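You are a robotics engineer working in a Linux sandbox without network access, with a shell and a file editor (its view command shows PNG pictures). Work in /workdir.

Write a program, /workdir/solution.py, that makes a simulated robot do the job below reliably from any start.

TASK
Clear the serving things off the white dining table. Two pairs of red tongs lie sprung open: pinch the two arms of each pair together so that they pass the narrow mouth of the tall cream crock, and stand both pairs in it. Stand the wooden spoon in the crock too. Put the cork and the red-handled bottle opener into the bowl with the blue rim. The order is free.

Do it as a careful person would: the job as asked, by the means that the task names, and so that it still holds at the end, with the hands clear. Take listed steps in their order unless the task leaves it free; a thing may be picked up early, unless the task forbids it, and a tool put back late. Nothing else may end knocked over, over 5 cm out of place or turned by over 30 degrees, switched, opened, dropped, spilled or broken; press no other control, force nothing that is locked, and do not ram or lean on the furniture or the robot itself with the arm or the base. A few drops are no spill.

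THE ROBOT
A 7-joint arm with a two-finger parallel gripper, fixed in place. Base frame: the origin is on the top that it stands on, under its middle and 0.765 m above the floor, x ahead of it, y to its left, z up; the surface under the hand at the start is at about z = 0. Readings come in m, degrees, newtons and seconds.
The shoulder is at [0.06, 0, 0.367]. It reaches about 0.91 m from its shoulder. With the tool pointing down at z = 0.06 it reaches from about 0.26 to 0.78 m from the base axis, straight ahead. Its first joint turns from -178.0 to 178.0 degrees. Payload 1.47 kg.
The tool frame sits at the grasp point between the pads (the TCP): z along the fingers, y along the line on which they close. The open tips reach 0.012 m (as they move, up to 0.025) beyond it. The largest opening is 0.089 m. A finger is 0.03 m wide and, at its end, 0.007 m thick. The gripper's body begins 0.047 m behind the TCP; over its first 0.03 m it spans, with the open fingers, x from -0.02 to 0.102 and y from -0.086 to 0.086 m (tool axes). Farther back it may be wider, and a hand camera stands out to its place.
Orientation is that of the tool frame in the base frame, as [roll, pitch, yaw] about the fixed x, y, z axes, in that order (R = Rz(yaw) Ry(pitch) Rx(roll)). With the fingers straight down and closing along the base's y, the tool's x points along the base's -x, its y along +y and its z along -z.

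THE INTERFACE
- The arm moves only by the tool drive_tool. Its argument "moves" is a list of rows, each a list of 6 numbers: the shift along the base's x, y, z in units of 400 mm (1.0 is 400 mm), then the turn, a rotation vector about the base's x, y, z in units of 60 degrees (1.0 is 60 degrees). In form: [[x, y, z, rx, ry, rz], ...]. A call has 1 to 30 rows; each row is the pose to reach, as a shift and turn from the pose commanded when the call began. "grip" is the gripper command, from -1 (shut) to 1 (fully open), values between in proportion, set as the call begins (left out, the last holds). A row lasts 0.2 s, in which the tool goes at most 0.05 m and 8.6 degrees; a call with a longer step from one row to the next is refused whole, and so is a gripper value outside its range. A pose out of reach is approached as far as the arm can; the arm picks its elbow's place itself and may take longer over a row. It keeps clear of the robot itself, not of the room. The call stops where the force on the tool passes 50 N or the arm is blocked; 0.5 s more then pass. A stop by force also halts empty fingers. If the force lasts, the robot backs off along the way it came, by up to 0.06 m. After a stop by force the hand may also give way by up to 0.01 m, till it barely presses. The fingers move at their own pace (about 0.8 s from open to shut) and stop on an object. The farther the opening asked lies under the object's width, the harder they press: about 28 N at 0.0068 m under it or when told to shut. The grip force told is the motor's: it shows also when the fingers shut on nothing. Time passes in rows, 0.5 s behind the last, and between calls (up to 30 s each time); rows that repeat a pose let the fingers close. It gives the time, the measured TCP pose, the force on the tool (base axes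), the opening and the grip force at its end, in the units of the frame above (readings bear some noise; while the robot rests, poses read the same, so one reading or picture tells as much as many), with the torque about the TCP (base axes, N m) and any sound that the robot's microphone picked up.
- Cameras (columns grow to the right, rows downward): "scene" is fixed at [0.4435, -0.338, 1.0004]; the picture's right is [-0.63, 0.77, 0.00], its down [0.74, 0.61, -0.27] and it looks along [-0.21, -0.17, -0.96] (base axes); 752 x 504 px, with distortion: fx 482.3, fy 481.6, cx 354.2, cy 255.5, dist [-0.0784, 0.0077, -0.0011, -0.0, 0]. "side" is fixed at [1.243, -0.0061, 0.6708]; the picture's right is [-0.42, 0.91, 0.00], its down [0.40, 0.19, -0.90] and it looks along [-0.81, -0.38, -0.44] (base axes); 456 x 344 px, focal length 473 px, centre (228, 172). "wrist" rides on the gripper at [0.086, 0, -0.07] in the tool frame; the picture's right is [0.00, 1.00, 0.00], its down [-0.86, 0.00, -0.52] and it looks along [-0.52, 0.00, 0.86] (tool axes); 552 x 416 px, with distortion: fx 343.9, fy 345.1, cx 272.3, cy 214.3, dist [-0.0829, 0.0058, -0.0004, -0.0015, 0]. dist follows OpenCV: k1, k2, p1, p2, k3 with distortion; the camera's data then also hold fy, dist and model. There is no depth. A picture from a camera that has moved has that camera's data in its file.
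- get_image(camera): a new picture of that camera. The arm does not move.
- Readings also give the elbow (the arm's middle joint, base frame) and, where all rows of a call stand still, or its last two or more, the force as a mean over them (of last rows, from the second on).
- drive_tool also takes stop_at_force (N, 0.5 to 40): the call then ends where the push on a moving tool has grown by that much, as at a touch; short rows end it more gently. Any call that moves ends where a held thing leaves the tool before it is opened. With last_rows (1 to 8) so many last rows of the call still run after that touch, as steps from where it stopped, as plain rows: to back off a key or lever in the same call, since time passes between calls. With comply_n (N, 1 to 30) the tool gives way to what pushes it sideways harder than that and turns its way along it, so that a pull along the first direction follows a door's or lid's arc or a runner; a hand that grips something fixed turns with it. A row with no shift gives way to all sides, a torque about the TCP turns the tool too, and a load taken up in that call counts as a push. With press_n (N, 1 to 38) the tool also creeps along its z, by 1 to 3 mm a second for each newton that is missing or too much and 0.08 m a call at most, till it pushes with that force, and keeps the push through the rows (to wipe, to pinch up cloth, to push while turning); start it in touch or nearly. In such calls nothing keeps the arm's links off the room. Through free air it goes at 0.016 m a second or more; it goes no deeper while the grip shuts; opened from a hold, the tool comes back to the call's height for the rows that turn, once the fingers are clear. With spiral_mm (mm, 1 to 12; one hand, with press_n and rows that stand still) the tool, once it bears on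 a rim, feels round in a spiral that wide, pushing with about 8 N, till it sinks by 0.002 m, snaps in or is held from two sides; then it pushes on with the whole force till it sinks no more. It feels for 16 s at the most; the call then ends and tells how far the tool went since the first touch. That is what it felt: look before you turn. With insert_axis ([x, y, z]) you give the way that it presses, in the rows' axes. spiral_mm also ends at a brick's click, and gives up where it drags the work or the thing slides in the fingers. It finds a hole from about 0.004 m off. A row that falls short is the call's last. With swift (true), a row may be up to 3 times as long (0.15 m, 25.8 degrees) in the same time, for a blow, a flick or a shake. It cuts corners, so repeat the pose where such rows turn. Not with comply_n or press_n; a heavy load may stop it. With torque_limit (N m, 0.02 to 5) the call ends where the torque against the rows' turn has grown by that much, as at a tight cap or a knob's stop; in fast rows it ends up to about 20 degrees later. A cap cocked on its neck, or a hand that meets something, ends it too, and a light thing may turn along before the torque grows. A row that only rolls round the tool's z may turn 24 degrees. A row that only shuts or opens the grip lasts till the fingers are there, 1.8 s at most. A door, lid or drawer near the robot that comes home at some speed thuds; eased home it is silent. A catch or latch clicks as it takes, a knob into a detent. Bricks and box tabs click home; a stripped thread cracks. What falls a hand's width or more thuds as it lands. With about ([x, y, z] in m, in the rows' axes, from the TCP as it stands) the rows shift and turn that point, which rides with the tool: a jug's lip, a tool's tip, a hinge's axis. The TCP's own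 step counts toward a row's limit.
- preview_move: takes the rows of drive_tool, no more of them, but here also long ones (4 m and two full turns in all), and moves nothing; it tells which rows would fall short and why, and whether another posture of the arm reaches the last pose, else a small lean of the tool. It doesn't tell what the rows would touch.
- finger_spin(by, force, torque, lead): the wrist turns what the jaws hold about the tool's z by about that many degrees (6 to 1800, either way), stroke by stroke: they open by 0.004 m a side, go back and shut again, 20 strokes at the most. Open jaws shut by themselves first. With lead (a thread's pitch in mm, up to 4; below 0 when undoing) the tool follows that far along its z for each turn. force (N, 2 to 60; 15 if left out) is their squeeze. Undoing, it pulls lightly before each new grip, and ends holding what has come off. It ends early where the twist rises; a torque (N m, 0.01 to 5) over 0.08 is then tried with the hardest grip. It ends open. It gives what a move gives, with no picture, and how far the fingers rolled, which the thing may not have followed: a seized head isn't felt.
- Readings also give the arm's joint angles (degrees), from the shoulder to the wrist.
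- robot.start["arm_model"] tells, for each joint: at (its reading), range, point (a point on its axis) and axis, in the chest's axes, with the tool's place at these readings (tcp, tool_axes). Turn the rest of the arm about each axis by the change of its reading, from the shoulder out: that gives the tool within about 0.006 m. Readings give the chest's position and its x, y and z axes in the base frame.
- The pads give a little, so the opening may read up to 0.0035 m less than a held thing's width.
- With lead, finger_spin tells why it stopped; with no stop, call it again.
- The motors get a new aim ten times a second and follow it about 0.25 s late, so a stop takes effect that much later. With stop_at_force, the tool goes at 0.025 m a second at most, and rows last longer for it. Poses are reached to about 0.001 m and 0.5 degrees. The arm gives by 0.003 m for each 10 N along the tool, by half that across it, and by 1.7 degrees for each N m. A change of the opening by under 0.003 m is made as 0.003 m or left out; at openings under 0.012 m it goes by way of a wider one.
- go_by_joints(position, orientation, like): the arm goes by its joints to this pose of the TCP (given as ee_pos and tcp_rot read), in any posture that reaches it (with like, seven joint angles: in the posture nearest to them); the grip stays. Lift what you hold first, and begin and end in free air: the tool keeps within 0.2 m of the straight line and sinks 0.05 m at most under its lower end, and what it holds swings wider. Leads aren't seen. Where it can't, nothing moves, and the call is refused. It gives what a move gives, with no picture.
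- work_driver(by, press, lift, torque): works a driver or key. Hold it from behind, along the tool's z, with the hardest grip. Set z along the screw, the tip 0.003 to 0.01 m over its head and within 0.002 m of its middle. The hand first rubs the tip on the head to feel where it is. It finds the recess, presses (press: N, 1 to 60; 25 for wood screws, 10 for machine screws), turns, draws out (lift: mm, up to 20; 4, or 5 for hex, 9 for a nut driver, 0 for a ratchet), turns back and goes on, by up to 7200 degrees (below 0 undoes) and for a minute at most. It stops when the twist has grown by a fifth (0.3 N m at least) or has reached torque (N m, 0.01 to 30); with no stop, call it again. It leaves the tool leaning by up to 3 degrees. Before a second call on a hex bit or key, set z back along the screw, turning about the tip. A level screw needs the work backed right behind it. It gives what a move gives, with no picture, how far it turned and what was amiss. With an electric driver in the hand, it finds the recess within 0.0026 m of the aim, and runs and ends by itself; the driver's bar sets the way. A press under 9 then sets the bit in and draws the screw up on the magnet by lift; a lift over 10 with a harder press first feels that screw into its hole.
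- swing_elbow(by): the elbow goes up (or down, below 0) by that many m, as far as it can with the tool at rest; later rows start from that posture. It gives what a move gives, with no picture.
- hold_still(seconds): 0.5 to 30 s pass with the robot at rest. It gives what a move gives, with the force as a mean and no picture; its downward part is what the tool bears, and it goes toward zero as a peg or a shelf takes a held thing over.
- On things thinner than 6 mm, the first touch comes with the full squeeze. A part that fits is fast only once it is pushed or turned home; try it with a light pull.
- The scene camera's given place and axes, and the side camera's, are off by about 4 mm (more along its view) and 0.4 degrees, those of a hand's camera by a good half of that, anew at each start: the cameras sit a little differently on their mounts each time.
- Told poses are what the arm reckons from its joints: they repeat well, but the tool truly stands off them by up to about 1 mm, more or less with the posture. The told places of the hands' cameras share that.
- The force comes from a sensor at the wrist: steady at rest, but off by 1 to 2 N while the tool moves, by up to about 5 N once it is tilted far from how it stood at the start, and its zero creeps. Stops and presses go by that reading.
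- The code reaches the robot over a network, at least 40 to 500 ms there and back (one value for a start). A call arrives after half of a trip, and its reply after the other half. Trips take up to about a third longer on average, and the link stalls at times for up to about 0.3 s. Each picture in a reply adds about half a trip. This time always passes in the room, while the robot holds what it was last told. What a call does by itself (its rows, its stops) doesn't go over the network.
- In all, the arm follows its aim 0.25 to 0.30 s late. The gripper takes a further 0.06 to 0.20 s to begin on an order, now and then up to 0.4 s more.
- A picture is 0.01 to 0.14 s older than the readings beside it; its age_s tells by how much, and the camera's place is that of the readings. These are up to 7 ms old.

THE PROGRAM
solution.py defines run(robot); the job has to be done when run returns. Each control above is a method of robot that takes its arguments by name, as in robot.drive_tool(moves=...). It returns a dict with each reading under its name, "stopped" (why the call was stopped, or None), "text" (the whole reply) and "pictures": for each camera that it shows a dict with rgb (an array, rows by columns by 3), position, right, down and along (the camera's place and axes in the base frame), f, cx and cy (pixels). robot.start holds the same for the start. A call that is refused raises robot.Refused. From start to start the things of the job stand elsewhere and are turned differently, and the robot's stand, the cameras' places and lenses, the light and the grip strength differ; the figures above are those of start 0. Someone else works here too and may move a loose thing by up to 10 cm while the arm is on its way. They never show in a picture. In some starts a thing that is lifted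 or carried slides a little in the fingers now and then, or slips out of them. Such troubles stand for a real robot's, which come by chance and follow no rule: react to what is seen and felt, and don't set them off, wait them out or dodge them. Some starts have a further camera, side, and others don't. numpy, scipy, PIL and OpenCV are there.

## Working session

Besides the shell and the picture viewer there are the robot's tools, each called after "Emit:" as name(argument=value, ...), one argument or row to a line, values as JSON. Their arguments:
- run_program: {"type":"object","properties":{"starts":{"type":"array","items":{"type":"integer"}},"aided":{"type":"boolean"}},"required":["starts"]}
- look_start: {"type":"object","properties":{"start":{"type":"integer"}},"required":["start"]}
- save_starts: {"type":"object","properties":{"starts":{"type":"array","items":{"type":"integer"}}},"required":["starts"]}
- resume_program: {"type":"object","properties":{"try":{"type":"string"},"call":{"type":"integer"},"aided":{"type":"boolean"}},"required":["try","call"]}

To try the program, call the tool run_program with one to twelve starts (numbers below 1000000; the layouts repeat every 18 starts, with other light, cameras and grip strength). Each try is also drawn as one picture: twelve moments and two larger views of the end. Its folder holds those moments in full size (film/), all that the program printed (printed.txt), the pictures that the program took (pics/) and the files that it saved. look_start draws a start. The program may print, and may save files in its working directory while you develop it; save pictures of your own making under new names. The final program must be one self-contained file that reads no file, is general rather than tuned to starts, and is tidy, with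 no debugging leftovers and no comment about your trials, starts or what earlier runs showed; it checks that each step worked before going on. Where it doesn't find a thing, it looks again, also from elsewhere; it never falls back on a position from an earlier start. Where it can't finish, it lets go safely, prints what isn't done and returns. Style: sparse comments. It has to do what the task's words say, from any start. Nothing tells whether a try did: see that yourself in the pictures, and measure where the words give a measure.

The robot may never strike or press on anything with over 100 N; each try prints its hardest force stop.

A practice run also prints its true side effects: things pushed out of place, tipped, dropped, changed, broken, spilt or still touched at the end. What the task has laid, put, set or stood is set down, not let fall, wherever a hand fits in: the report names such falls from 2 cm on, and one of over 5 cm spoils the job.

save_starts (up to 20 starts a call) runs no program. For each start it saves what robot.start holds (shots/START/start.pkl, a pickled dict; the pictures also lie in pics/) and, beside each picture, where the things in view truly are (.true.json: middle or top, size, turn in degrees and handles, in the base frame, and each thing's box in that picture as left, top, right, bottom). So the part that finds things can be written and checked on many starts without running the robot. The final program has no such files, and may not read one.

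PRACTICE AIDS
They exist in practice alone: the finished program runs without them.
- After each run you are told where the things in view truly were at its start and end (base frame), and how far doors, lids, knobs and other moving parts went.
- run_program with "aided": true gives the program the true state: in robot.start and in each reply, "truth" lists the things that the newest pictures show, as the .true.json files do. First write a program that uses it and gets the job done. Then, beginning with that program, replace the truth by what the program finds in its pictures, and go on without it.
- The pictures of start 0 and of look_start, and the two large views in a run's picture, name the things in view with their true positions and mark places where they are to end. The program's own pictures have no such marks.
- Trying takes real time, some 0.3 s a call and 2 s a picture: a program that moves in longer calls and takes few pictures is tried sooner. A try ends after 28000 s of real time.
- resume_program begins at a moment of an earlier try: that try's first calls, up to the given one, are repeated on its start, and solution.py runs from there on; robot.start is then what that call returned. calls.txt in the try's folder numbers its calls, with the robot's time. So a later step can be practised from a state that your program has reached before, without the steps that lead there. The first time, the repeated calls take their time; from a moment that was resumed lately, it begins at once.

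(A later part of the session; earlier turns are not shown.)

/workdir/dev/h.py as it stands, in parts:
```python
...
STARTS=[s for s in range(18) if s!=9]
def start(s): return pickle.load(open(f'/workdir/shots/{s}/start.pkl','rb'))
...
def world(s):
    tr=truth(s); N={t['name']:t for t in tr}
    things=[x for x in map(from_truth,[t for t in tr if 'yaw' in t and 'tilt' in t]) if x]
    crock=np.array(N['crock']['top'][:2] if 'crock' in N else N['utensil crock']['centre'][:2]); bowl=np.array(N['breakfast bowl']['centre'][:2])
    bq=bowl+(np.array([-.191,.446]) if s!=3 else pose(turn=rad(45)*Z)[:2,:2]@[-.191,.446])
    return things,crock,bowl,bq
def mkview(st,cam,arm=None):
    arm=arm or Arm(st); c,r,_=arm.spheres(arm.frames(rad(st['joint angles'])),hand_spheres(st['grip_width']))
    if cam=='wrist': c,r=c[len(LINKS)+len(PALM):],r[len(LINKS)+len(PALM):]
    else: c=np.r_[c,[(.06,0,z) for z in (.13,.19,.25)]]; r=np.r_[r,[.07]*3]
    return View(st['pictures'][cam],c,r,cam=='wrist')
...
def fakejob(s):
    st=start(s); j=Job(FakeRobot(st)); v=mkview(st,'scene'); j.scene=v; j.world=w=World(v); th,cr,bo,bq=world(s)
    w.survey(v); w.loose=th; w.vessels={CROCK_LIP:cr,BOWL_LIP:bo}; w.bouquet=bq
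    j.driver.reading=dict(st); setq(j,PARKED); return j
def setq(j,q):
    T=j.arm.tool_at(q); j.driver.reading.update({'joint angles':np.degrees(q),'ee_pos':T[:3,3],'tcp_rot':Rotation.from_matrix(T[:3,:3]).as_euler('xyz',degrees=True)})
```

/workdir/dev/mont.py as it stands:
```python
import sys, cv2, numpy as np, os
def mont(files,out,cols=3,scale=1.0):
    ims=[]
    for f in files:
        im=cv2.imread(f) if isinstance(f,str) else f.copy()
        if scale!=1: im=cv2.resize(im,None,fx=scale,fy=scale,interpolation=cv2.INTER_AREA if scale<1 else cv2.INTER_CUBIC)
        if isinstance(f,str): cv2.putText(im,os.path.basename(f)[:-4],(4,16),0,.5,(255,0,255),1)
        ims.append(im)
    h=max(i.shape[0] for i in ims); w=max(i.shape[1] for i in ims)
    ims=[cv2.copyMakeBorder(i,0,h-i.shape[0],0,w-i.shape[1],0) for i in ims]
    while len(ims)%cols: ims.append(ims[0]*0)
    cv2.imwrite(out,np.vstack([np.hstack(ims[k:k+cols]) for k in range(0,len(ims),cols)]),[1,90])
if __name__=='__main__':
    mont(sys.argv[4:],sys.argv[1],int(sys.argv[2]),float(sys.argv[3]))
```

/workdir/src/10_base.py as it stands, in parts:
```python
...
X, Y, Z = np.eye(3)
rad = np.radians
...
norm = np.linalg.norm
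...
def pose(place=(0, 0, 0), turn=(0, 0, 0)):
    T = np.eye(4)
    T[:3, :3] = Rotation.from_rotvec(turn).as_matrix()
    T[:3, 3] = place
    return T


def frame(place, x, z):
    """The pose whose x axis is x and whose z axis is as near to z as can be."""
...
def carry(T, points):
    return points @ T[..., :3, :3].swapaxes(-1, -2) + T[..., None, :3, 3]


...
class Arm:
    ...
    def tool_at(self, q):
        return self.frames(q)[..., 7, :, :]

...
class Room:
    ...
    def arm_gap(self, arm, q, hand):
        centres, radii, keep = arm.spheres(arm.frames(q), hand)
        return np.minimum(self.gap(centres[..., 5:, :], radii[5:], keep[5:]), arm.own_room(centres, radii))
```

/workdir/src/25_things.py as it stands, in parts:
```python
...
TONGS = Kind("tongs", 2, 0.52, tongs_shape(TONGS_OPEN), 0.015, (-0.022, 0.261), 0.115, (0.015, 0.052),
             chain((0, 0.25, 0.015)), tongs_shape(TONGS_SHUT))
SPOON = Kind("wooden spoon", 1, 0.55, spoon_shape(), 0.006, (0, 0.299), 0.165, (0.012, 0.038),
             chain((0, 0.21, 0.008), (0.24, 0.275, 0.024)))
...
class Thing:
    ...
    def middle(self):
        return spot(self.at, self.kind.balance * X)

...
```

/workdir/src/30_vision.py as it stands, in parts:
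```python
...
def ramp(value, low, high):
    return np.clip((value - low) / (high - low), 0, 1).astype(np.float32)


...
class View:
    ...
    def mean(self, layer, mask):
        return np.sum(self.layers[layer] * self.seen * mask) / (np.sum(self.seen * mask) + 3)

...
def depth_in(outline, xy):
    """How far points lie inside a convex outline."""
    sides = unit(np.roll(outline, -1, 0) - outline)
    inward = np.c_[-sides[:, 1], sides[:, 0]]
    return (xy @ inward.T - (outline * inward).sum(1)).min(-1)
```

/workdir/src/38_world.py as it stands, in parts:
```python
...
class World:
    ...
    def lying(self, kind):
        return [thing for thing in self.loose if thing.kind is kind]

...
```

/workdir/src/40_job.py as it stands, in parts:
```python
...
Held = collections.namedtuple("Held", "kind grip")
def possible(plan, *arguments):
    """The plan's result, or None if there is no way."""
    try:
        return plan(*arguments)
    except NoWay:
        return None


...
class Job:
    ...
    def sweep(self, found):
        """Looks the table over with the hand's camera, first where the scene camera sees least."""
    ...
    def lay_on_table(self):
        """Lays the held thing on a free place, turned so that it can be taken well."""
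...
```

```bash
cd /workdir && cat src/38_world.py; cat mk.sh lg.sh; cat dev/h.py; cat /tmp/g.py; cat /tmp/sub.py
```

```text
# ---------------------------------------------------------------- what is where

KINDS = (TONGS, SPOON, OPENER, CORK)
FOR_BOWL = (OPENER, CORK)
CONTENTS = revolve([(0.045, CROCK_RIM), (0.075, 0.31), (0, 0.31)], 0.012)
REACH = 0.95


class World:
    def __init__(self, view):
        self.chart = Chart(view.place[:2] - view.axes[2, :2] * view.place[2] / view.axes[2, 2], 0.75, 0.003)
        self.table = find_table(view, self.chart)
        self.bouquet = find_bouquet(view, self.chart)[0]
        self.vessels = {}
        self.loose, self.stood, self.laid = [], [], {}
        self.clutter = np.zeros((0, 3))
        self.mistakes, self.bumps = [], []

    @property
    def crock(self):
        return self.vessels[CROCK_LIP]

    @property
    def bowl(self):
        return self.vessels[BOWL_LIP]

    def lying(self, kind):
        return [thing for thing in self.loose if thing.kind is kind]

    def unplaced(self, kind):
        return kind.count - self.stood.count(kind) - (kind in self.laid)

    def taken_up(self, thing):
        """Notes that the thing is off the table; so it was in no vessel, whatever had been believed."""
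        kind = thing.kind
        if not self.unplaced(kind):
            self.laid.pop(kind) if kind in FOR_BOWL else self.stood.remove(kind)
        self.loose.remove(thing)

    @contextlib.contextmanager
    def crock_at(self, xy):
        real, self.vessels[CROCK_LIP] = self.crock, xy
        yield
        self.vessels[CROCK_LIP] = real

    def vessel_clouds(self, emptied=None, without=None):
        contents = {CROCK_LIP: [CONTENTS] * bool(self.stood), BOWL_LIP: list(self.laid.values())}
        return [np.vstack([wall] + contents[rim] * (rim is not emptied)) + (*self.vessels[rim], 0)
                for rim, wall in ((CROCK_LIP, CROCK), (BOWL_LIP, BOWL)) if rim in self.vessels and rim is not without]

    def room(self, without=None, emptied=None):
        """The obstacles, but for one thing or vessel, or for what is in one vessel."""
        things = [thing.cloud for thing in self.loose if thing is not without]
        return Room(self.bouquet, self.vessel_clouds(emptied, without) + things + [self.clutter])

    def on_table(self, xy, margin=0.0):
        return ((depth_in(self.table, xy) > margin) & (norm(xy, axis=-1) < REACH)
                & (norm(xy - self.bouquet, axis=-1) > VASE_RADIUS + margin)
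                & (norm(np.maximum(np.maximum(STAND[0, :2] - xy, xy - STAND[1, :2]), 0), axis=-1) > max(margin, 0)))

    def past_fixtures(self, view):
        flowers = view.balls(np.array([(*self.bouquet, z) for z in (0.04, 0.11, 0.18, 0.32)]), (0.045,) * 3 + (0.11,))
        return view.without(flowers | view.silhouette([np.array(list(itertools.product(*STAND.T)))], np.eye(4)))

    def open_table(self, view, skip=None):
        """The view without all that is known to stand in it."""
        view = self.past_fixtures(view).without(view.silhouette(self.vessel_clouds(), np.eye(4)))
        for thing in self.loose:
            view = view if thing is skip else view.without(thing.mask(view))
        return view

    def spot_vessel(self, view, rim):
        """Notes where the view shows the vessel, near its last place if it is still there; tells whether it does."""
        view = self.past_fixtures(view)
        known = self.vessels.get(rim)
        areas = [(self.chart.xy.mean((0, 1)), 0.6)] if known is None else [(known, 0.02), (known, 0.16)]
        fits = [find_rim(view, rim, *area, lambda xy: self.on_table(xy, 0.04)) for area in areas]
        xy, score, _ = max(zip(fits, (0.05, 0)), key=lambda pair: pair[0][1] + pair[1])[0]
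        if score > rim.sure:
            self.vessels[rim] = xy
        return score > rim.sure

    def spot_thing(self, view, kind, chart, skip=None):
        def allowed(xy):
            fresh = [norm(xy - place, axis=-1) > 0.025 for mistaken, place in self.mistakes if mistaken is kind]
            return np.all([self.on_table(xy, 0.003 if kind is CORK else -0.015), *fresh], 0)

        return search(self.open_table(view, skip), kind, chart, allowed)

    def note(self, thing, former=None):
        self.loose = [other for other in self.loose if other is not former] + [thing]
        self.clutter = self.clutter[cKDTree(thing.cloud[:, :2]).query(self.clutter[:, :2])[0] > 0.025]

    def spot_in_bowl(self, view, kind):
        """Notes where the thing's colour shows in the bowl; tells whether it does."""
        chart = Chart(self.bowl, 0.06, 0.002)
        pixels = chart.pixels(view, 0.03)
        inside = sample(view.balls([np.r_[self.bowl, 0.05]], [0.062]) * view.seen, pixels)
        colour = np.uint8(sample(view.layers[kind.shape.colour], pixels) * inside > 0.6)
        xy = chart.xy[cv2.morphologyEx(colour, cv2.MORPH_OPEN, disc(2)) > 0]
        if len(xy) > 25:
            points = np.c_[xy, np.full(len(xy), 0.03)][::4]
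            points = carry(leaning_opener(view, self.bowl), kind.cloud) if kind is OPENER else points
            self.laid[kind] = points - (*self.bowl, 0)
        return len(xy) > 25

    def survey(self, view):
        """Takes stock from a view of the whole table; tells which vessels it does not show."""
        self.table = cv2.convexHull(np.r_[self.table, find_table(view, self.chart)])[:, 0]
        bouquet, visible = find_bouquet(view, self.chart)
        if visible > 0.6:
            self.bouquet = bouquet
        lost = [rim for rim in (CROCK_LIP, BOWL_LIP) if not self.spot_vessel(view, rim)]
        self.loose = []
        for kind in KINDS:
            if kind in FOR_BOWL and BOWL_LIP not in lost and self.spot_in_bowl(view, kind):
                continue
            for _ in range(kind.count):
                thing = self.spot_thing(view, kind, self.chart)
                if thing is None:
                    break
                self.loose.append(thing)
        self.clutter = find_clutter(self.open_table(view), self.chart, self.table)
        return lost
#!/bin/sh
cd /workdir
if [ "$1" = final ]; then cat src/*.py > solution.py; else cat src/*.py dev/common.py dev/log.py $1 > solution.py; fi
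python3 -m py_compile solution.py
#!/bin/sh
# key lines of a log
grep -v -E ' pic [0-9]|spot_in_bowl|-> go |peer_at|align_cam|clear_away|  lift | take |lay_in_bowl$|stand_in_crock$|  insert |in_hand q0.[6-9]|between_pads True|spot_vessel (crock|bowl) True (e\[ ?-?[0-6]\. +-?[0-6]\.\]|\[)|drive_tool grip|survey|drive_tool  stopped|find_grip|refind.*e\(-?[0-5],-?[0-5],|find_rim crock.* 0\.[3-9]. vis|find_rim bowl.* 0\.[5-9]. vis|END|withdraw|recover' /workdir/runs/$1/log.txt | sed 's/  */ /g' | cut -c1-130
"""Dev harness: loads the modules and the saved pictures."""
import sys,glob,json,pickle,os,time
sys.path.insert(0,'/workdir/dev')
from mont import mont
from u import load
for f in sorted(glob.glob('/workdir/src/*.py')): exec(compile(open(f).read(),f,'exec'))
exec(open('/workdir/dev/common.py').read())
np.set_printoptions(precision=4,suppress=True,linewidth=170)
STARTS=[s for s in range(18) if s!=9]
def start(s): return pickle.load(open(f'/workdir/shots/{s}/start.pkl','rb'))
def truth(s):
    out=[]
    for c in ('scene','side','wrist'):
        p=f'/workdir/shots/{s}/pics/000_{c}.true.json'
        if os.path.exists(p):
            j=json.load(open(p)); j=j if isinstance(j,list) else j.get('things',j)
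            for t in j:
                key=lambda t:(t['name'],tuple(t.get('centre',t.get('top',[0]))))
                if key(t) not in map(key,out): out.append(t)
    return out
def world(s):
    tr=truth(s); N={t['name']:t for t in tr}
    things=[x for x in map(from_truth,[t for t in tr if 'yaw' in t and 'tilt' in t]) if x]
    crock=np.array(N['crock']['top'][:2] if 'crock' in N else N['utensil crock']['centre'][:2]); bowl=np.array(N['breakfast bowl']['centre'][:2])
    bq=bowl+(np.array([-.191,.446]) if s!=3 else pose(turn=rad(45)*Z)[:2,:2]@[-.191,.446])
    return things,crock,bowl,bq
def mkview(st,cam,arm=None):
    arm=arm or Arm(st); c,r,_=arm.spheres(arm.frames(rad(st['joint angles'])),hand_spheres(st['grip_width']))
    if cam=='wrist': c,r=c[len(LINKS)+len(PALM):],r[len(LINKS)+len(PALM):]
    else: c=np.r_[c,[(.06,0,z) for z in (.13,.19,.25)]]; r=np.r_[r,[.07]*3]
    return View(st['pictures'][cam],c,r,cam=='wrist')
def camT(p):
    C=np.eye(4); C[:3]=np.c_[p['right'],p['down'],p['along'],p['position']]; return C
def mount(s):
    st=start(s%18); tool=pose(st['ee_pos'],Rotation.from_euler('xyz',st['tcp_rot'],degrees=True).as_rotvec()); return inv(tool)@camT(st['pictures']['wrist'])
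def wview(f,s,opening):
    p=load(f); tool=camT(p)@inv(mount(s)); u,_,vt=np.linalg.svd(tool[:3,:3]); tool[:3,:3]=u@vt; h=hand_spheres(opening)[len(PALM):]
    return View(p,carry(tool,h[:,:3]),h[:,3],True),tool,p['rgb'][...,::-1].copy()
def draw(im,v,parts,T,col=(0,255,0)):
    c,_=cv2.findContours(v.silhouette(parts,T),cv2.RETR_LIST,cv2.CHAIN_APPROX_NONE); cv2.drawContours(im,c,-1,col,1)
def zoom(im,v,shape,T,box,z,col=(0,255,0)):
    x0,y0,x1,y1=box; im=cv2.resize(im[y0:y1,x0:x1],None,fx=z,fy=z,interpolation=cv2.INTER_CUBIC)
    P,N=v.outline(shape,T)
    for p,n in zip(v.pixels(carry(T,P))[1:],N[1:]):
        c=(p-(x0,y0)+.5)*z-.5; t=np.array([-n[1],n[0]])/2*z; cv2.line(im,tuple(np.round(c-t).astype(int)),tuple(np.round(c+t).astype(int)),col,1)
    return im
class FakeRobot:
    class Refused(Exception): pass
    def __init__(s,st): s.start=st
def fakejob(s):
    st=start(s); j=Job(FakeRobot(st)); v=mkview(st,'scene'); j.scene=v; j.world=w=World(v); th,cr,bo,bq=world(s)
    w.survey(v); w.loose=th; w.vessels={CROCK_LIP:cr,BOWL_LIP:bo}; w.bouquet=bq
    j.driver.reading=dict(st); setq(j,PARKED); return j
def setq(j,q):
    T=j.arm.tool_at(q); j.driver.reading.update({'joint angles':np.degrees(q),'ee_pos':T[:3,3],'tcp_rot':Rotation.from_matrix(T[:3,:3]).as_euler('xyz',degrees=True)})
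exec(open('/workdir/dev/h.py').read())
j=fakejob(15); w=j.world; w.stood=[TONGS]; sp=w.lying(SPOON)[0]; w.loose=[Thing(SPOON,pose((.028,-.638,.006),rad(-155)*Z)@pose(-.1495*X))]
w.clutter=w.clutter[w.clutter[:,0]>.48]
ax=np.array([-.898,-.015,.44]); g=frame((0,0,0),ax,-X); g[:3,3]=-g[:3,:3]@[.0243,.0013,.0135]; j.held=Held(TONGS,g)
j.rest=pose((0,0,.015),rad(45.5)*Z)@pose(-.115*X); setq(j,rad([-12,0,-20,112,-69,54,96])); j.driver.reading['grip_width']=.0156
class Done(Exception): pass
def go(q):
    room,hand=w.room(),j.hand(); print('goal',np.degrees(q).round(),room.arm_gap(j.arm,np.array([j.driver.joints,q]),hand))
    for _ in range(4):
        t0=time.time(); r=possible(j.planner.route,room,j.driver.joints,q,hand); print(r and len(r),round(time.time()-t0,1))
    raise Done
j.go=go
try: j.lay_on_table()
except Done: pass
def sub(p,a,b):
    p='/workdir/src/'+p; s=open(p).read(); assert s.count(a)==1,(p,a,s.count(a)); open(p,'w').write(s.replace(a,b))
def between(p,a,b,new):
    p='/workdir/src/'+p; s=open(p).read(); assert s.count(a)==1,(a,s.count(a)); i=s.index(a); j=s.index(b,i); open(p,'w').write(s[:i]+new+s[j:])
```

```bash
cd /workdir && cat dev/log.py; ./lg.sh 022_start51 | cut -c1-220 | head -70
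```

```text
# ---- development logging
import time as _time, traceback as _tb
_run = run; VERBOSE=False
def run(robot):
    np.set_printoptions(precision=4,suppress=True,linewidth=200)
    f=open('log.txt','w'); S=dict(depth=0,pic=0,truth=[],job=None,call=0); dumps={}
    def L(*a):
        j=S['job']; t=j.driver.reading.get('time',0) if j else 0
        print(f'{t:6.1f} c{S["call"]:<3d}'+' '*S['depth'],*a,file=f,flush=True)
    def ts(t):
        a=t.at; return f'{t.kind.name[:5]}@{t.middle.round(4)} yaw{np.degrees(np.arctan2(a[1,0],a[0,0])):.1f} el{np.degrees(np.arcsin(np.clip(a[2,0],-1,1))):.1f}'
    def true(kind,near):
        c=[x for x in (from_truth(t) for t in S['truth'] if 'yaw' in t and 'tilt' in t) if x and x.kind is kind]
        return min(c,key=lambda x:norm(x.middle-near)) if c else None
    def err(t):
        x=true(t.kind,t.middle)
        if x is None: return ''
        d=(t.middle-x.middle)*1e3; return f' e({d[0]:.0f},{d[1]:.0f},{np.degrees(np.cross(x.at[:3,0],t.at[:3,0])[2]):.0f}d)'
    def gs(h):
        if not h: return 'None'
        g=h.grip; return f'st{inv(g)[:3,3].round(4)} ax{g[:3,0].round(3)}'
    def fmt(a):
        if isinstance(a,Thing): return ts(a)
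        if isinstance(a,(Kind,Rim)): return a.name
        if isinstance(a,(bool,int,str,np.bool_)) or a is None: return str(a)
        if isinstance(a,float): return f'{a:.4f}'
        if isinstance(a,np.ndarray) and a.size<=3: return str(a)
        return '.'
    class R:
        Refused=robot.Refused; start=robot.start
        def __getattr__(s,n):
            def call(**k):
                S['call']+=1
                try: r=getattr(robot,n)(**k)
                except robot.Refused as e: L('REFUSED',n,str(e)[:150]); raise
                if n=='get_image':
                    S['pic']+=1; S['truth']=r.get('truth',[]); L('pic',S['pic'],k['camera'])
                elif r.get('stopped') or 'grip' in k or r.get('sound'): L(n,'grip' if 'grip' in k else '',(r.get('stopped') or '')[:40],r.get('sound') or '','p',np.array(r['ee_pos']),'w',r['grip_width'],'F',r['force'])
                return r
            return call
    def wrap(cls,name,after=None,quiet=False):
        old=getattr(cls,name)
        def new(self,*a,**k):
            if not quiet: L(name,*map(fmt,a))
            S['depth']+=1; t0=_time.process_time()
            try: r=old(self,*a,**k)
            except Trouble as e: L('!!',name,type(e).__name__,e); raise
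            finally: S['depth']-=1
            if after and (txt:=after(self,r,*a)) is not None: L('->',name,txt,f'cpu{_time.process_time()-t0:.0f}' if _time.process_time()-t0>2 else '')
            return r
        setattr(cls,name,new)
    def wrapf(name,after):
        old=globals()[name]
        def new(*a):
            r=old(*a); L(name,after(r,*a)); return r
        globals()[name]=new
    def vt(n):
        t=[t for t in S['truth'] if n in t['name']]; return np.array(t[0].get('centre',t[0].get('top'))[:2]) if t else None
    for n in 'take lift lay_in_bowl stand_in_crock lay_on_table draw_crock put_crock_back recover withdraw sweep peer_at clear_away look_for'.split(): wrap(Job,n)
    wrap(Job,'insert',lambda j,r,*a:f'{r} clr {j.clearance():.4f}')
    wrap(Job,'set_down',lambda j,r,*a:f'{r:.4f} F{j.driver.force}',True)
    wrap(Job,'align_cameras',lambda j,r:j.scene_shift)
    wrap(Job,'way_aside',lambda j,r,*a:r)
    wrap(Job,'go',lambda j,r,q:f'{np.degrees(q).round()} off{np.degrees(j.driver.joints-q).round()}',True)
    def sw(d,r,a,b,*_):
        dev=d.arm.apart(b,d.joints)
        return f'{np.degrees(b).round()} off{np.degrees(d.joints-b).round()} dev{dev:.3f}' if dev>.02 or VERBOSE else None
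    wrap(Driver,'swing',sw,True)
    wrap(Job,'refind',lambda j,r,*a:ts(r)+err(r),True)
    def raw(j):
        at=j.driver.tool@j.held.grip; m=spot(at,.13*X); c=[t for t in S['truth'] if t['name']==j.held.kind.name and norm(np.array(t['centre'])-m)<.06]
        if c: print(json.dumps(dict(at=at.tolist(),tool=j.driver.tool.tolist(),t=c[0],pic=S['pic'])),file=G,flush=True)
        return ''
    import json; G=open('held.txt','w')
    wrap(Job,'find_grip',lambda j,r,*a:gs(j.held)+raw(j),True)
    wrap(World,'spot_vessel',lambda w,r,v,rim:f'{rim.name} {r} '+(f'e{((w.vessels[rim]-vt(rim.name))*1e3).round()}' if rim in w.vessels and vt(rim.name) is not None else str(w.vessels.get(rim))),True)
    wrap(World,'spot_in_bowl',lambda w,r,v,k:f'{k.name} {r}',True)
    wrap(World,'survey',lambda w,r,v:f'lost {[x.name for x in r]} stood {[k.name for k in w.stood]} laid {[k.name for k in w.laid]} clutter {len(w.clutter)}'+''.join(f' | {t.kind.name[:3]}'+err(t) for t in w.loose),True)
    wrapf('between_pads',lambda r,a,c,t,p:str(r)+err(t))
    wrapf('inside_crock',lambda r,*a:str(r))
    wrapf('in_hand',lambda r,*a:f'q{r[1]:.2f}')
    _fr=find_rim
    def fr(view,rim,middle,reach,allowed=None):
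        r=_fr(view,rim,middle,reach,allowed)
        if allowed is None: L('find_rim',rim.name,r[0]-middle,f'{r[1]:.2f} vis{r[2]:.2f}')
        return r
    globals()['find_rim']=fr
    oi=Job.__init__
    def init(j,r): oi(j,r); S['job']=j
    Job.__init__=init
    if 'prepare' in globals(): prepare()
    try: _run(R())
    except Exception: L(_tb.format_exc()); raise
    L('END cpu',_time.process_time()); json.dump(S['truth'],open('end.json','w'))
 82.7 c35 -> set_down -0.0021 F[-0.4 0.2 1.6] 
 130.9 c59 -> spot_vessel bowl True e[ 5. -8.] 
 135.9 c61 -> set_down 0.0379 F[-0.1 0. 0.6] 
 149.9 c67 -> set_down -0.0023 F[0.1 0.1 0.2] 
 185.8 c88 !! stand_in_crock NoWay the arm cannot get there
 185.8 c88 lay_on_table
 197.7 c91 -> set_down -0.0017 F[-0.1 0.1 0.3] 
 232.6 c110 !! stand_in_crock NoWay the arm cannot get there
 232.6 c110 lay_on_table
 243.6 c113 -> set_down -0.0024 F[ 0.1 -0.1 0.6] 
 265.8 c125 -> refind tongs@[ 0.3785 -0.2822 0.015 ] yaw-135.0 el0.0 e(3,7,-0d) 
 307.3 c143 find_rim crock [ 0.0031 -0.0108] 0.21 vis0.23
 307.3 c143 inside_crock True
 307.3 c143 -> insert True clr 0.0156 
 328.7 c153 -> refind tongs@[ 0.2011 -0.3229 0.015 ] yaw46.9 el0.0 e(3,8,-0d) 
 339.2 c159 lay_on_table
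 349.7 c162 -> set_down 0.0003 F[-0.1 0.7 0.7] 
 402.8 c192 !! go Trouble the arm does not keep to its way
 402.8 c192 !! stand_in_crock Trouble the arm does not keep to its way
 402.8 c192 lay_on_table
 402.8 c192 !! go NoWay no clear way for the arm
 402.8 c192 !! lay_on_table NoWay no clear way for the arm
 424.3 c199 look_for tongs
 424.3 c199 sweep .
 428.9 c201 REFUSED go_by_joints it found no way there; nothing moved
 431.5 c203 REFUSED go_by_joints it found no way there; nothing moved
 433.0 c205 REFUSED go_by_joints it found no way there; nothing moved
 434.2 c207 REFUSED go_by_joints it found no way there; nothing moved
 434.2 c208 REFUSED go_by_joints it found no way there; nothing moved
 434.2 c209 REFUSED go_by_joints it found no way there; nothing moved
 436.2 c211 REFUSED go_by_joints it found no way there; nothing moved
 437.5 c213 REFUSED go_by_joints it found no way there; nothing moved
 437.5 c214 REFUSED go_by_joints it found no way there; nothing moved
 439.0 c216 REFUSED go_by_joints it found no way there; nothing moved
 440.2 c218 REFUSED go_by_joints it found no way there; nothing moved
 440.2 c219 REFUSED go_by_joints it found no way there; nothing moved
 440.2 c220 REFUSED go_by_joints it found no way there; nothing moved
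 442.1 c222 REFUSED go_by_joints it found no way there; nothing moved
 443.4 c224 REFUSED go_by_joints it found no way there; nothing moved
 443.4 c225 REFUSED go_by_joints it found no way there; nothing moved
 444.9 c227 REFUSED go_by_joints it found no way there; nothing moved
 446.1 c229 REFUSED go_by_joints it found no way there; nothing moved
 446.1 c230 REFUSED go_by_joints it found no way there; nothing moved
 446.1 c231 REFUSED go_by_joints it found no way there; nothing moved
 447.9 c233 REFUSED go_by_joints it found no way there; nothing moved
 449.2 c235 REFUSED go_by_joints it found no way there; nothing moved
 449.2 c236 REFUSED go_by_joints it found no way there; nothing moved
 450.7 c238 REFUSED go_by_joints it found no way there; nothing moved
 451.9 c239 !! go Trouble the arm does not keep to its way
 451.9 c239 !! sweep Trouble the arm does not keep to its way
 451.9 c239 !! look_for Trouble the arm does not keep to its way
 453.1 c241 look_for tongs
 453.1 c241 sweep .
 453.1 c242 REFUSED go_by_joints it found no way there; nothing moved
 453.1 c243 REFUSED go_by_joints it found no way there; nothing moved
 453.1 c244 REFUSED go_by_joints it found no way there; nothing moved
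 457.6 c246 REFUSED go_by_joints it found no way there; nothing moved
 458.8 c248 REFUSED go_by_joints it found no way there; nothing moved
 458.8 c249 REFUSED go_by_joints it found no way there; nothing moved
 460.4 c251 REFUSED go_by_joints it found no way there; nothing moved
 461.7 c253 REFUSED go_by_joints it found no way there; nothing moved
 461.7 c254 REFUSED go_by_joints it found no way there; nothing moved
 461.7 c255 REFUSED go_by_joints it found no way there; nothing moved
 463.6 c257 REFUSED go_by_joints it found no way there; nothing moved
 464.9 c259 REFUSED go_by_joints it found no way there; nothing moved
 464.9 c260 REFUSED go_by_joints it found no way there; nothing moved
 466.4 c262 REFUSED go_by_joints it found no way there; nothing moved
 467.7 c264 REFUSED go_by_joints it found no way there; nothing moved
 467.7 c265 REFUSED go_by_joints it found no way there; nothing moved
 467.7 c266 REFUSED go_by_joints it found no way there; nothing moved
```

View /workdir/start0/pics/000_scene.png

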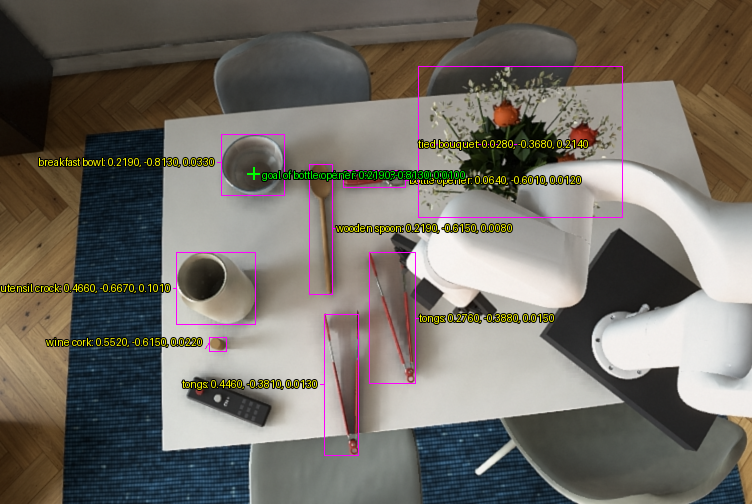

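```bash
cd /workdir && sed -n '/ c7[0-9] /,/ c89 /p' runs/022_start51/log.txt | cut -c1-200 | head -50; cat runs/022_start51/held.txt | head -3 | cut -c1-1200; cat dev/common.py
```

```text
 154.9 c71    pic 17 wrist
 154.9 c71    -> spot_in_bowl cork True 
 163.1 c75  -> go [-40. -35.   0. 125.   0.  90.  23.] off[ 0.  0.  0.  0. -0. -0.  0.] 
 163.1 c76  pic 18 scene
 163.1 c76   -> spot_vessel crock True e[ 5. -3.] 
 163.1 c76   -> spot_vessel bowl True e[ 5. -3.] 
 163.1 c76   -> spot_in_bowl bottle opener True 
 163.1 c76   -> spot_in_bowl cork True 
 163.1 c76  -> survey lost [] stood [] laid ['bottle opener', 'cork'] clutter 245 | ton e(6,1,-0d) | ton e(-3,-8,0d) | woo e(3,-4,-0d) cpu3
 163.1 c76  clear_away wooden spoon 0
 163.1 c76   take woode@[ 0.1396 -0.559   0.006 ] yaw-135.1 el0.0 True . .
 174.7 c80    -> go [ -34.   34.  -35.  126.   -6.   18. -102.] off[-1. -0.  1.  0. -2.  0.  2.] 
 174.7 c81    drive_tool grip   p [ 0.2003 -0.4984  0.1   ] w 0.0376 F [-0.8, 0.4, 0.1]
 176.3 c82    pic 19 wrist
 176.3 c82    -> refind woode@[ 0.1393 -0.5495  0.006 ] yaw-135.1 el0.0 e(2,5,-0d) 
 181.2 c85    pic 20 wrist
 181.2 c85    between_pads True e(2,5,-0d)
 181.2 c85    lift woode@[ 0.1393 -0.5495  0.006 ] yaw-135.1 el0.0 .
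 181.2 c86     drive_tool grip   p [ 0.2002 -0.49    0.0303] w 0.0124 F [0.1, -0.4, 0.8]
 185.8 c88     pic 21 wrist
 185.8 c88      in_hand q0.94
 185.8 c88     -> find_grip st[0.0816 0.0035 0.0242] ax[-0.921 -0.002  0.39 ] 
 185.8 c88   stand_in_crock
 185.8 c88    !! stand_in_crock NoWay the arm cannot get there
 185.8 c88   !! clear_away NoWay the arm cannot get there
 185.8 c88  recover
 185.8 c88   withdraw
 185.8 c88   lay_on_table
 190.9 c89    -> go [ -53.   45.  -32.  102.   -1.   32. -100.] off[ 1.  0. -1.  0.  1.  0. -1.] 
{"at": [[-0.7093491063996906, 0.7048385402735835, -0.005145619006930757, 0.25536381680399395], [-0.7045623711663171, -0.709244550434626, -0.02374937505034782, -0.42814003680145774], [-0.020388977082175453, -0.013221188440873576, 0.9997047012942141, 0.0766574872745461], [0.0, 0.0, 0.0, 1.0]], "tool": [[0.6588263720436103, 0.7060042889969999, -0.25981869720575346, 0.1998], [0.6542428770866276, -0.7081908708523137, -0.26539018109729184, -0.4887], [-0.37136783555023467, 0.00486151820753411, -0.928473099426931, 0.0991], [0.0, 0.0, 0.0, 1.0]], "t": {"name": "wooden spoon", "centre": [0.146, -0.541, 0.076], "size": [0.299, 0.048, 0.016], "yaw": -135.0, "tilt": 1, "foot_top_z": [0.066, 0.086], "handles": [[0.189, -0.499, 0.075]]}, "pic": 21}
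{"at": [[-0.9088903470282773, 0.4168412727868048, 0.0127157532334314, 0.16568317012270115], [-0.41703421212530983, -0.9084001408782661, -0.02986050852494072, -0.567981416891158], [-0.0008961003509752582, -0.032442832086958126, 0.9994731910613399, 0.07364978762309225], [0.0, 0.0, 0.0, 1.0]], "tool": [[0.8423541139446729, 0.41727244424667576, -0.34106195037395987, 0.0918], [0.3874396041834266, -0.9087800000939692, -0.15494987750687134, -0.6061], [-0.3746065934159119, -0.001618240281778302, -0.9271824423853785, 0.0983], [0.0, 0.0, 0.0, 1.0]], "t": {"name": "wooden spoon", "centre": [0.025, -0.636, 0.076], "size": [0.299, 0.048, 0.016], "yaw": -155.0, "tilt": 2, "foot_top_z": [0.067, 0.085], "handles": [[0.08, -0.611, 0.074]]}, "pic": 25}
{"at": [[-0.7098961308582458, 0.7034184276221204, 0.035355325965364434, 0.45749842133782764], [-0.7015243886053113, -0.7106579326641491, 0.053186792848060244, -0.19945771167129978], [0.06253811305465883, 0.012954475023803116, 0.9979584991333165, 0.080424501118503], [0.0, 0.0, 0.0, 1.0]], "tool": [[0.6310909836228357, 0.7098598370935573, -0.3127669772713718, 0.4432], [0.6399647709466446, -0.7043150144862559, -0.307222154664071, -0.2169], [-0.43837114678907774, -0.0062747151914724075, -0.8987721433222636, 0.0991], [0.0, 0.0, 0.0, 1.0]], "t": {"name": "tongs", "centre": [0.361, -0.298, 0.081], "size": [0.269, 0.045, 0.03], "yaw": -142.0, "tilt": 2, "foot_top_z": [0.061, 0.101], "handles": [[0.377, -0.267, 0.08]]}, "pic": 29}


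def from_truth(t):
    c=np.array(t.get('centre',t.get('top'))); a=rad(t['yaw']); n=t['name']; P=lambda z: pose((c[0],c[1],z),a*Z)
    if n=='tongs': return Thing(TONGS,P(c[2])@pose(turn=-rad(t['tilt'])*Y)@pose((-.1305,-.0148,0)))
    if n=='wooden spoon': return Thing(SPOON,P(.006)@pose((-.1495,0,0)))
    if n=='bottle opener': return Thing(OPENER,P(.011)@pose((-.07,0,0)))
    if n=='wine cork': return Thing(CORK,frame(c,Z,X))
```

```bash
cd /workdir && sed -i 's/^class Done/j.bearing=-1.6087\nclass Done/' /tmp/g.py && time python3 /tmp/g.py; sed -n '/ c18[0-9] /,/ c199 /p' runs/022_start51/log.txt | cut -c1-200 | head -50
```

```text
goal [-11.  69. -78. 116.  79.  97.  11.] [0.05   0.0226]
3 0.3
4 0.4
3 0.2
3 0.3
 382.7 c181    pic 40 wrist
 382.7 c181     in_hand q0.86
 382.7 c181    -> find_grip st[0.0243 0.0013 0.0135] ax[-0.898 -0.015  0.44 ] 
 382.7 c181  stand_in_crock
 402.8 c192    !! go Trouble the arm does not keep to its way
 402.8 c192   !! stand_in_crock Trouble the arm does not keep to its way
 402.8 c192  !! clear_away Trouble the arm does not keep to its way
 402.8 c192 recover
 402.8 c192  withdraw
 402.8 c192  lay_on_table
 402.8 c192    !! go NoWay no clear way for the arm
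 402.8 c192   !! lay_on_table NoWay no clear way for the arm
 412.2 c194  drive_tool  stopped in row 22: the force on the tool  p [ 0.4713 -0.4188  0.2482] w 0.0156 F [0.3, 0.1, 0.6]
 417.3 c195  drive_tool grip   p [ 0.4712 -0.4188  0.2481] w 0.036 F [-0.2, 0.4, 0.3]
 419.2 c195  withdraw
 424.3 c198 -> go [-20. -35.   0. 125.   0.  90. 132.] off[-1. -0.  1.  0.  0. -0. -0.] 
 424.3 c199 pic 41 scene
real	0m7.065s
user	0m6.857s
sys	0m0.415s
```

```bash
cd /workdir && cat > /tmp/g.py <<'E'
exec(open('/workdir/dev/h.py').read())
j=fakejob(15); w=j.world; w.stood=[TONGS]; sp=w.lying(SPOON)[0]; w.loose=[Thing(SPOON,pose((.028,-.638,.006),rad(-155)*Z)@pose(-.1495*X))]
w.clutter=w.clutter[w.clutter[:,0]>.48]
ax=np.array([-.898,-.015,.44]); g=frame((0,0,0),ax,-X); g[:3,3]=-g[:3,:3]@[.0243,.0013,.0135]; j.held=Held(TONGS,g)
j.rest=pose((0,0,.015),rad(45.5)*Z)@pose(-.115*X); setq(j,rad([-12,0,-20,112,-69,54,96])); j.driver.reading['grip_width']=.0156
j.bearing=-1.6087
class Done(Exception): pass
def go(q):
    room,hand=w.room(),j.hand(); print('goal',np.degrees(q).round(),room.arm_gap(j.arm,np.array([j.driver.joints,q]),hand))
    def toll(tools):
        xy = carry(tools @ j.held.grip, j.held.kind.balance * X[None])[:, 0, :2]
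        return 4 * ramp(-depth_in(j.world.table, xy), -0.12, 0).mean()
    for _ in range(3):
        t0=time.time(); r=possible(j.planner.route,room,j.driver.joints,q,hand,toll); print(r and len(r),round(time.time()-t0,1))
    raise Done
j.go=go
for k in range(6):
  try: j.lay_on_table()
  except Done: pass
E
time python3 /tmp/g.py; grep -n "c19[0-2]" runs/022_start51/calls.txt | head; sed -n '185,196p' runs/022_start51/calls.txt | cut -c1-330
```

```text
goal [-11.  69. -78. 116.  79.  97.  11.] [0.05   0.0226]
4 0.4
4 0.3
4 0.2
goal [-30.  57. -63. 105.  65.  85.  14.] [0.05   0.0219]
4 0.7
4 0.6
4 0.7
goal [-26.  66. -72. 104.  73.  94.  11.] [0.05   0.0273]
4 0.4
4 1.0
4 0.5
goal [-14.  60. -72. 117.  72.  88.  12.] [0.05   0.0201]
4 0.2
4 0.3
4 0.2
goal [-33.  53. -58. 105.  61.  81.  16.] [0.05   0.0189]
4 0.4
4 0.5
4 0.6
goal [-35.  41. -46. 112.  53.  70.  22.] [0.05   0.0169]
None 2.0
5 0.7
5 1.6
185 392.5 s go_by_joints
186 394.2 s go_by_joints
187 395.4 s go_by_joints
188 397.0 s go_by_joints
189 398.3 s go_by_joints
190 399.9 s go_by_joints
191 401.2 s go_by_joints
192 402.8 s go_by_joints
193 412.2 s drive_tool
194 417.3 s drive_tool
195 419.2 s drive_tool
196 421.0 s go_by_joints
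real	0m23.072s
user	0m22.849s
sys	0m0.444s
```

```bash
cd /workdir && sed -n '/ c199 /,/ c246 /p' runs/022_start51/log.txt | cut -c1-170 | grep -v REFUSED | head -40
```

```text
 424.3 c199 pic 41 scene
 424.3 c199  -> spot_vessel crock True e[ 4. -2.] 
 424.3 c199  -> spot_vessel bowl True e[ 5. -3.] 
 424.3 c199  -> spot_in_bowl bottle opener True 
 424.3 c199  -> spot_in_bowl cork True 
 424.3 c199 -> survey lost [] stood ['tongs'] laid ['bottle opener', 'cork'] clutter 309 | woo e(1,-3,-0d) cpu2
 424.3 c199 clear_away tongs 1
 424.3 c199  look_for tongs
 424.3 c199   sweep .
 424.3 c199    peer_at [-0.1917 -0.1896  0.    ] .
 451.9 c239      !! go Trouble the arm does not keep to its way
 451.9 c239     !! peer_at Trouble the arm does not keep to its way
 451.9 c239    !! sweep Trouble the arm does not keep to its way
 451.9 c239   !! look_for Trouble the arm does not keep to its way
 451.9 c239  !! clear_away Trouble the arm does not keep to its way
 451.9 c239 recover
 451.9 c239  withdraw
 453.1 c240 -> go [-40. -35.   0. 125.   0.  90.  42.] off[-15.  -7. -20.  -3.  -1.  -8.   0.] 
 453.1 c241 pic 42 scene
 453.1 c241  -> spot_vessel crock True e[ 4. -2.] 
 453.1 c241  -> spot_vessel bowl True e[ 5. -3.] 
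 453.1 c241  -> spot_in_bowl bottle opener True 
 453.1 c241  -> spot_in_bowl cork True 
 453.1 c241 -> survey lost [] stood ['tongs'] laid ['bottle opener', 'cork'] clutter 316 | woo e(3,-2,-0d) cpu2
 453.1 c241 clear_away tongs 2
 453.1 c241  look_for tongs
 453.1 c241   sweep .
 453.1 c241    peer_at [-0.1917 -0.1896  0.    ] .
```

```bash
cd /workdir && cat > /tmp/g.py <<'E'
exec(open('/workdir/dev/h.py').read())
j=fakejob(15); w=j.world
setq(j,rad([-20,-35,0,125,0,90,132]))
class Done(Exception): pass
def go(q):
    room,hand=w.room(),j.hand(); print('goal',np.degrees(q).round(),j.arm.tool_at(q)[:3,3],room.arm_gap(j.arm,np.array([j.driver.joints,q]),hand))
    r=possible(j.planner.route,room,j.driver.joints,q,hand); print(r and np.degrees(r).round())
    raise NoWay
j.go=go
op=j.peer_at
def pa(p,d): print('peer',p); return op(p,d)
j.peer_at=pa
j.sweep(lambda v:False)
print(w.table.round(2).tolist(), w.bouquet)
E
time python3 /tmp/g.py
```

```text
peer [-0.2374 -0.212   0.    ]
goal [-104.  -28.  -61.  136.   10.   65. -105.] [-0.2603 -0.1696  0.3149] [0.05 0.05]
[[ -20.  -35.    0.  125.    0.   90.  132.]
 [ -84.  -26.  -51.  109.   12.   64.  -46.]
 [-104.  -28.  -61.  136.   10.   65. -105.]]
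peer [ 0.2726 -0.452   0.    ]
goal [-42.  -4.  -6. 130. -42.  51.  98.] [ 0.2979 -0.4109  0.3149] [0.05 0.05]
[[-20. -35.   0. 125.   0.  90. 132.]
 [-42.  -4.  -6. 130. -42.  51.  98.]]
peer [ 0.0926 -0.692   0.    ]
goal [-67.  21. -15. 103. -28.  34.  60.] [ 0.1179 -0.6509  0.3149] [0.05 0.05]
[[-20. -35.   0. 125.   0.  90. 132.]
 [-67.  21. -15. 103. -28.  34.  60.]]
peer [ 0.1226 -0.182   0.    ]
goal [-33. -32.  -2. 133. -20. 107. 145.] [ 0.1743 -0.1833  0.4148] [0.05 0.05]
[[-20. -35.   0. 125.   0.  90. 132.]
 [-33. -32.  -2. 133. -20. 107. 145.]]
peer [-0.0274 -0.392   0.    ]
goal [-31. -15.   3. 143. -47.  93. 138.] [ 0.1814 -0.2729  0.342 ] [0.05   0.0495]
[[-20. -35.   0. 125.   0.  90. 132.]
 [-31. -15.   3. 143. -47.  93. 138.]]
peer [-0.2974  0.028   0.    ]
goal [-145.  -13.  -12.  135.  -34.   75.  127.] [-0.2987 -0.0202  0.3149] [0.05 0.05]
[[ -20.  -35.    0.  125.    0.   90.  132.]
 [ -99.  -21.   -2.  112.  -41.   94.  127.]
 [-145.  -13.  -12.  135.  -34.   75.  127.]]
peer [ 0.4226 -0.272   0.    ]
goal [-17. -14.  -1. 140. -42.  51.  98.] [ 0.4239 -0.2238  0.3149] [0.05 0.05]
[[-20. -35.   0. 125.   0.  90. 132.]
 [-17. -14.  -1. 140. -42.  51.  98.]]
[[0.699999988079071, -0.47999998927116394], [0.6000000238418579, -0.3799999952316284], [0.5, -0.28999999165534973], [0.46000000834465027, -0.23999999463558197], [0.30000001192092896, -0.10000000149011612], [0.1599999964237213, -0.009999999776482582], [0.15000000596046448, -0.009999999776482582], [-0.3700000047683716, 0.1899999976158142], [-0.3799999952316284, 0.1899999976158142], [-0.38999998569488525, 0.1899999976158142], [-0.44999998807907104, 0.12999999523162842], [-0.47999998927116394, 0.10000000149011612], [-0.47999998927116394, -0.3499999940395355], [-0.05999999865889549, -0.7799999713897705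], [-0.05999999865889549, -0.7799999713897705], [-0.05000000074505806, -0.7799999713897705], [-0.029999999329447746, -0.8100000023841858], [-0.009999999776482582, -0.8299999833106995], [0.10999999940395355, -0.949999988079071], [0.17000000178813934, -1.0], [0.18000000715255737, -1.0], [0.18000000715255737, -1.0], [0.1899999976158142, -1.0], [0.20000000298023224, -1.0], [0.3400000035762787, -0.8600000143051147], [0.3400000035762787, -0.8500000238418579], [0.6899999976158142, -0.5099999904632568], [0.699999988079071, -0.5]] [-0.043 -0.296]
real	0m6.340s
user	0m6.631s
sys	0m0.568s
```

```bash
cd /workdir && cat > /tmp/g.py <<'E'
exec(open('/workdir/dev/h.py').read())
for s in STARTS:
    st=start(s); v=mkview(st,'scene'); m=v.place[:2]-v.axes[2,:2]*v.place[2]/v.axes[2,2]
    th,cr,bo,bq=world(s)
    print(s,m.round(2),'things',max(norm(t.middle[:2]-m) for t in th).round(2),'vess',norm(cr-m).round(2),norm(bo-m).round(2),'bq',bq.round(2),norm(bq-m).round(2))
E
time python3 /tmp/g.py
```

```text
0 [ 0.22 -0.52] things 0.34 vess 0.28 0.3 bq [ 0.03 -0.37] 0.25
1 [ 0.18 -0.47] things 0.27 vess 0.32 0.31 bq [-0.01 -0.33] 0.23
2 [ 0.27 -0.47] things 0.31 vess 0.17 0.34 bq [ 0.03 -0.37] 0.27
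3 [ 0.42 -0.2 ] things 0.31 vess 0.3 0.34 bq [ 0.23 -0.24] 0.2
4 [ 0.17 -0.51] things 0.3 vess 0.27 0.27 bq [-0.01 -0.33] 0.25
5 [ 0.11 -0.44] things 0.3 vess 0.3 0.31 bq [-0.04 -0.3 ] 0.21
6 [ 0.27 -0.46] things 0.31 vess 0.2 0.33 bq [-0.01 -0.33] 0.3
7 [ 0.24 -0.47] things 0.23 vess 0.26 0.32 bq [-0.01 -0.33] 0.28
8 [ 0.28 -0.46] things 0.26 vess 0.19 0.36 bq [ 0.03 -0.37] 0.27
10 [ 0.2  -0.35] things 0.27 vess 0.32 0.39 bq [-0.04 -0.3 ] 0.25
11 [ 0.2  -0.43] things 0.24 vess 0.33 0.35 bq [-0.01 -0.33] 0.22
12 [ 0.23 -0.39] things 0.27 vess 0.28 0.39 bq [-0.01 -0.33] 0.25
13 [ 0.17 -0.43] things 0.26 vess 0.34 0.35 bq [-0.01 -0.33] 0.2
14 [ 0.13 -0.41] things 0.27 vess 0.34 0.33 bq [-0.04 -0.3 ] 0.21
15 [ 0.27 -0.45] things 0.29 vess 0.11 0.32 bq [-0.04 -0.3 ] 0.35
16 [ 0.27 -0.39] things 0.3 vess 0.28 0.39 bq [-0.01 -0.33] 0.29
17 [ 0.21 -0.48] things 0.26 vess 0.35 0.3 bq [-0.01 -0.33] 0.26
real	0m2.053s
user	0m2.180s
sys	0m0.064s
```

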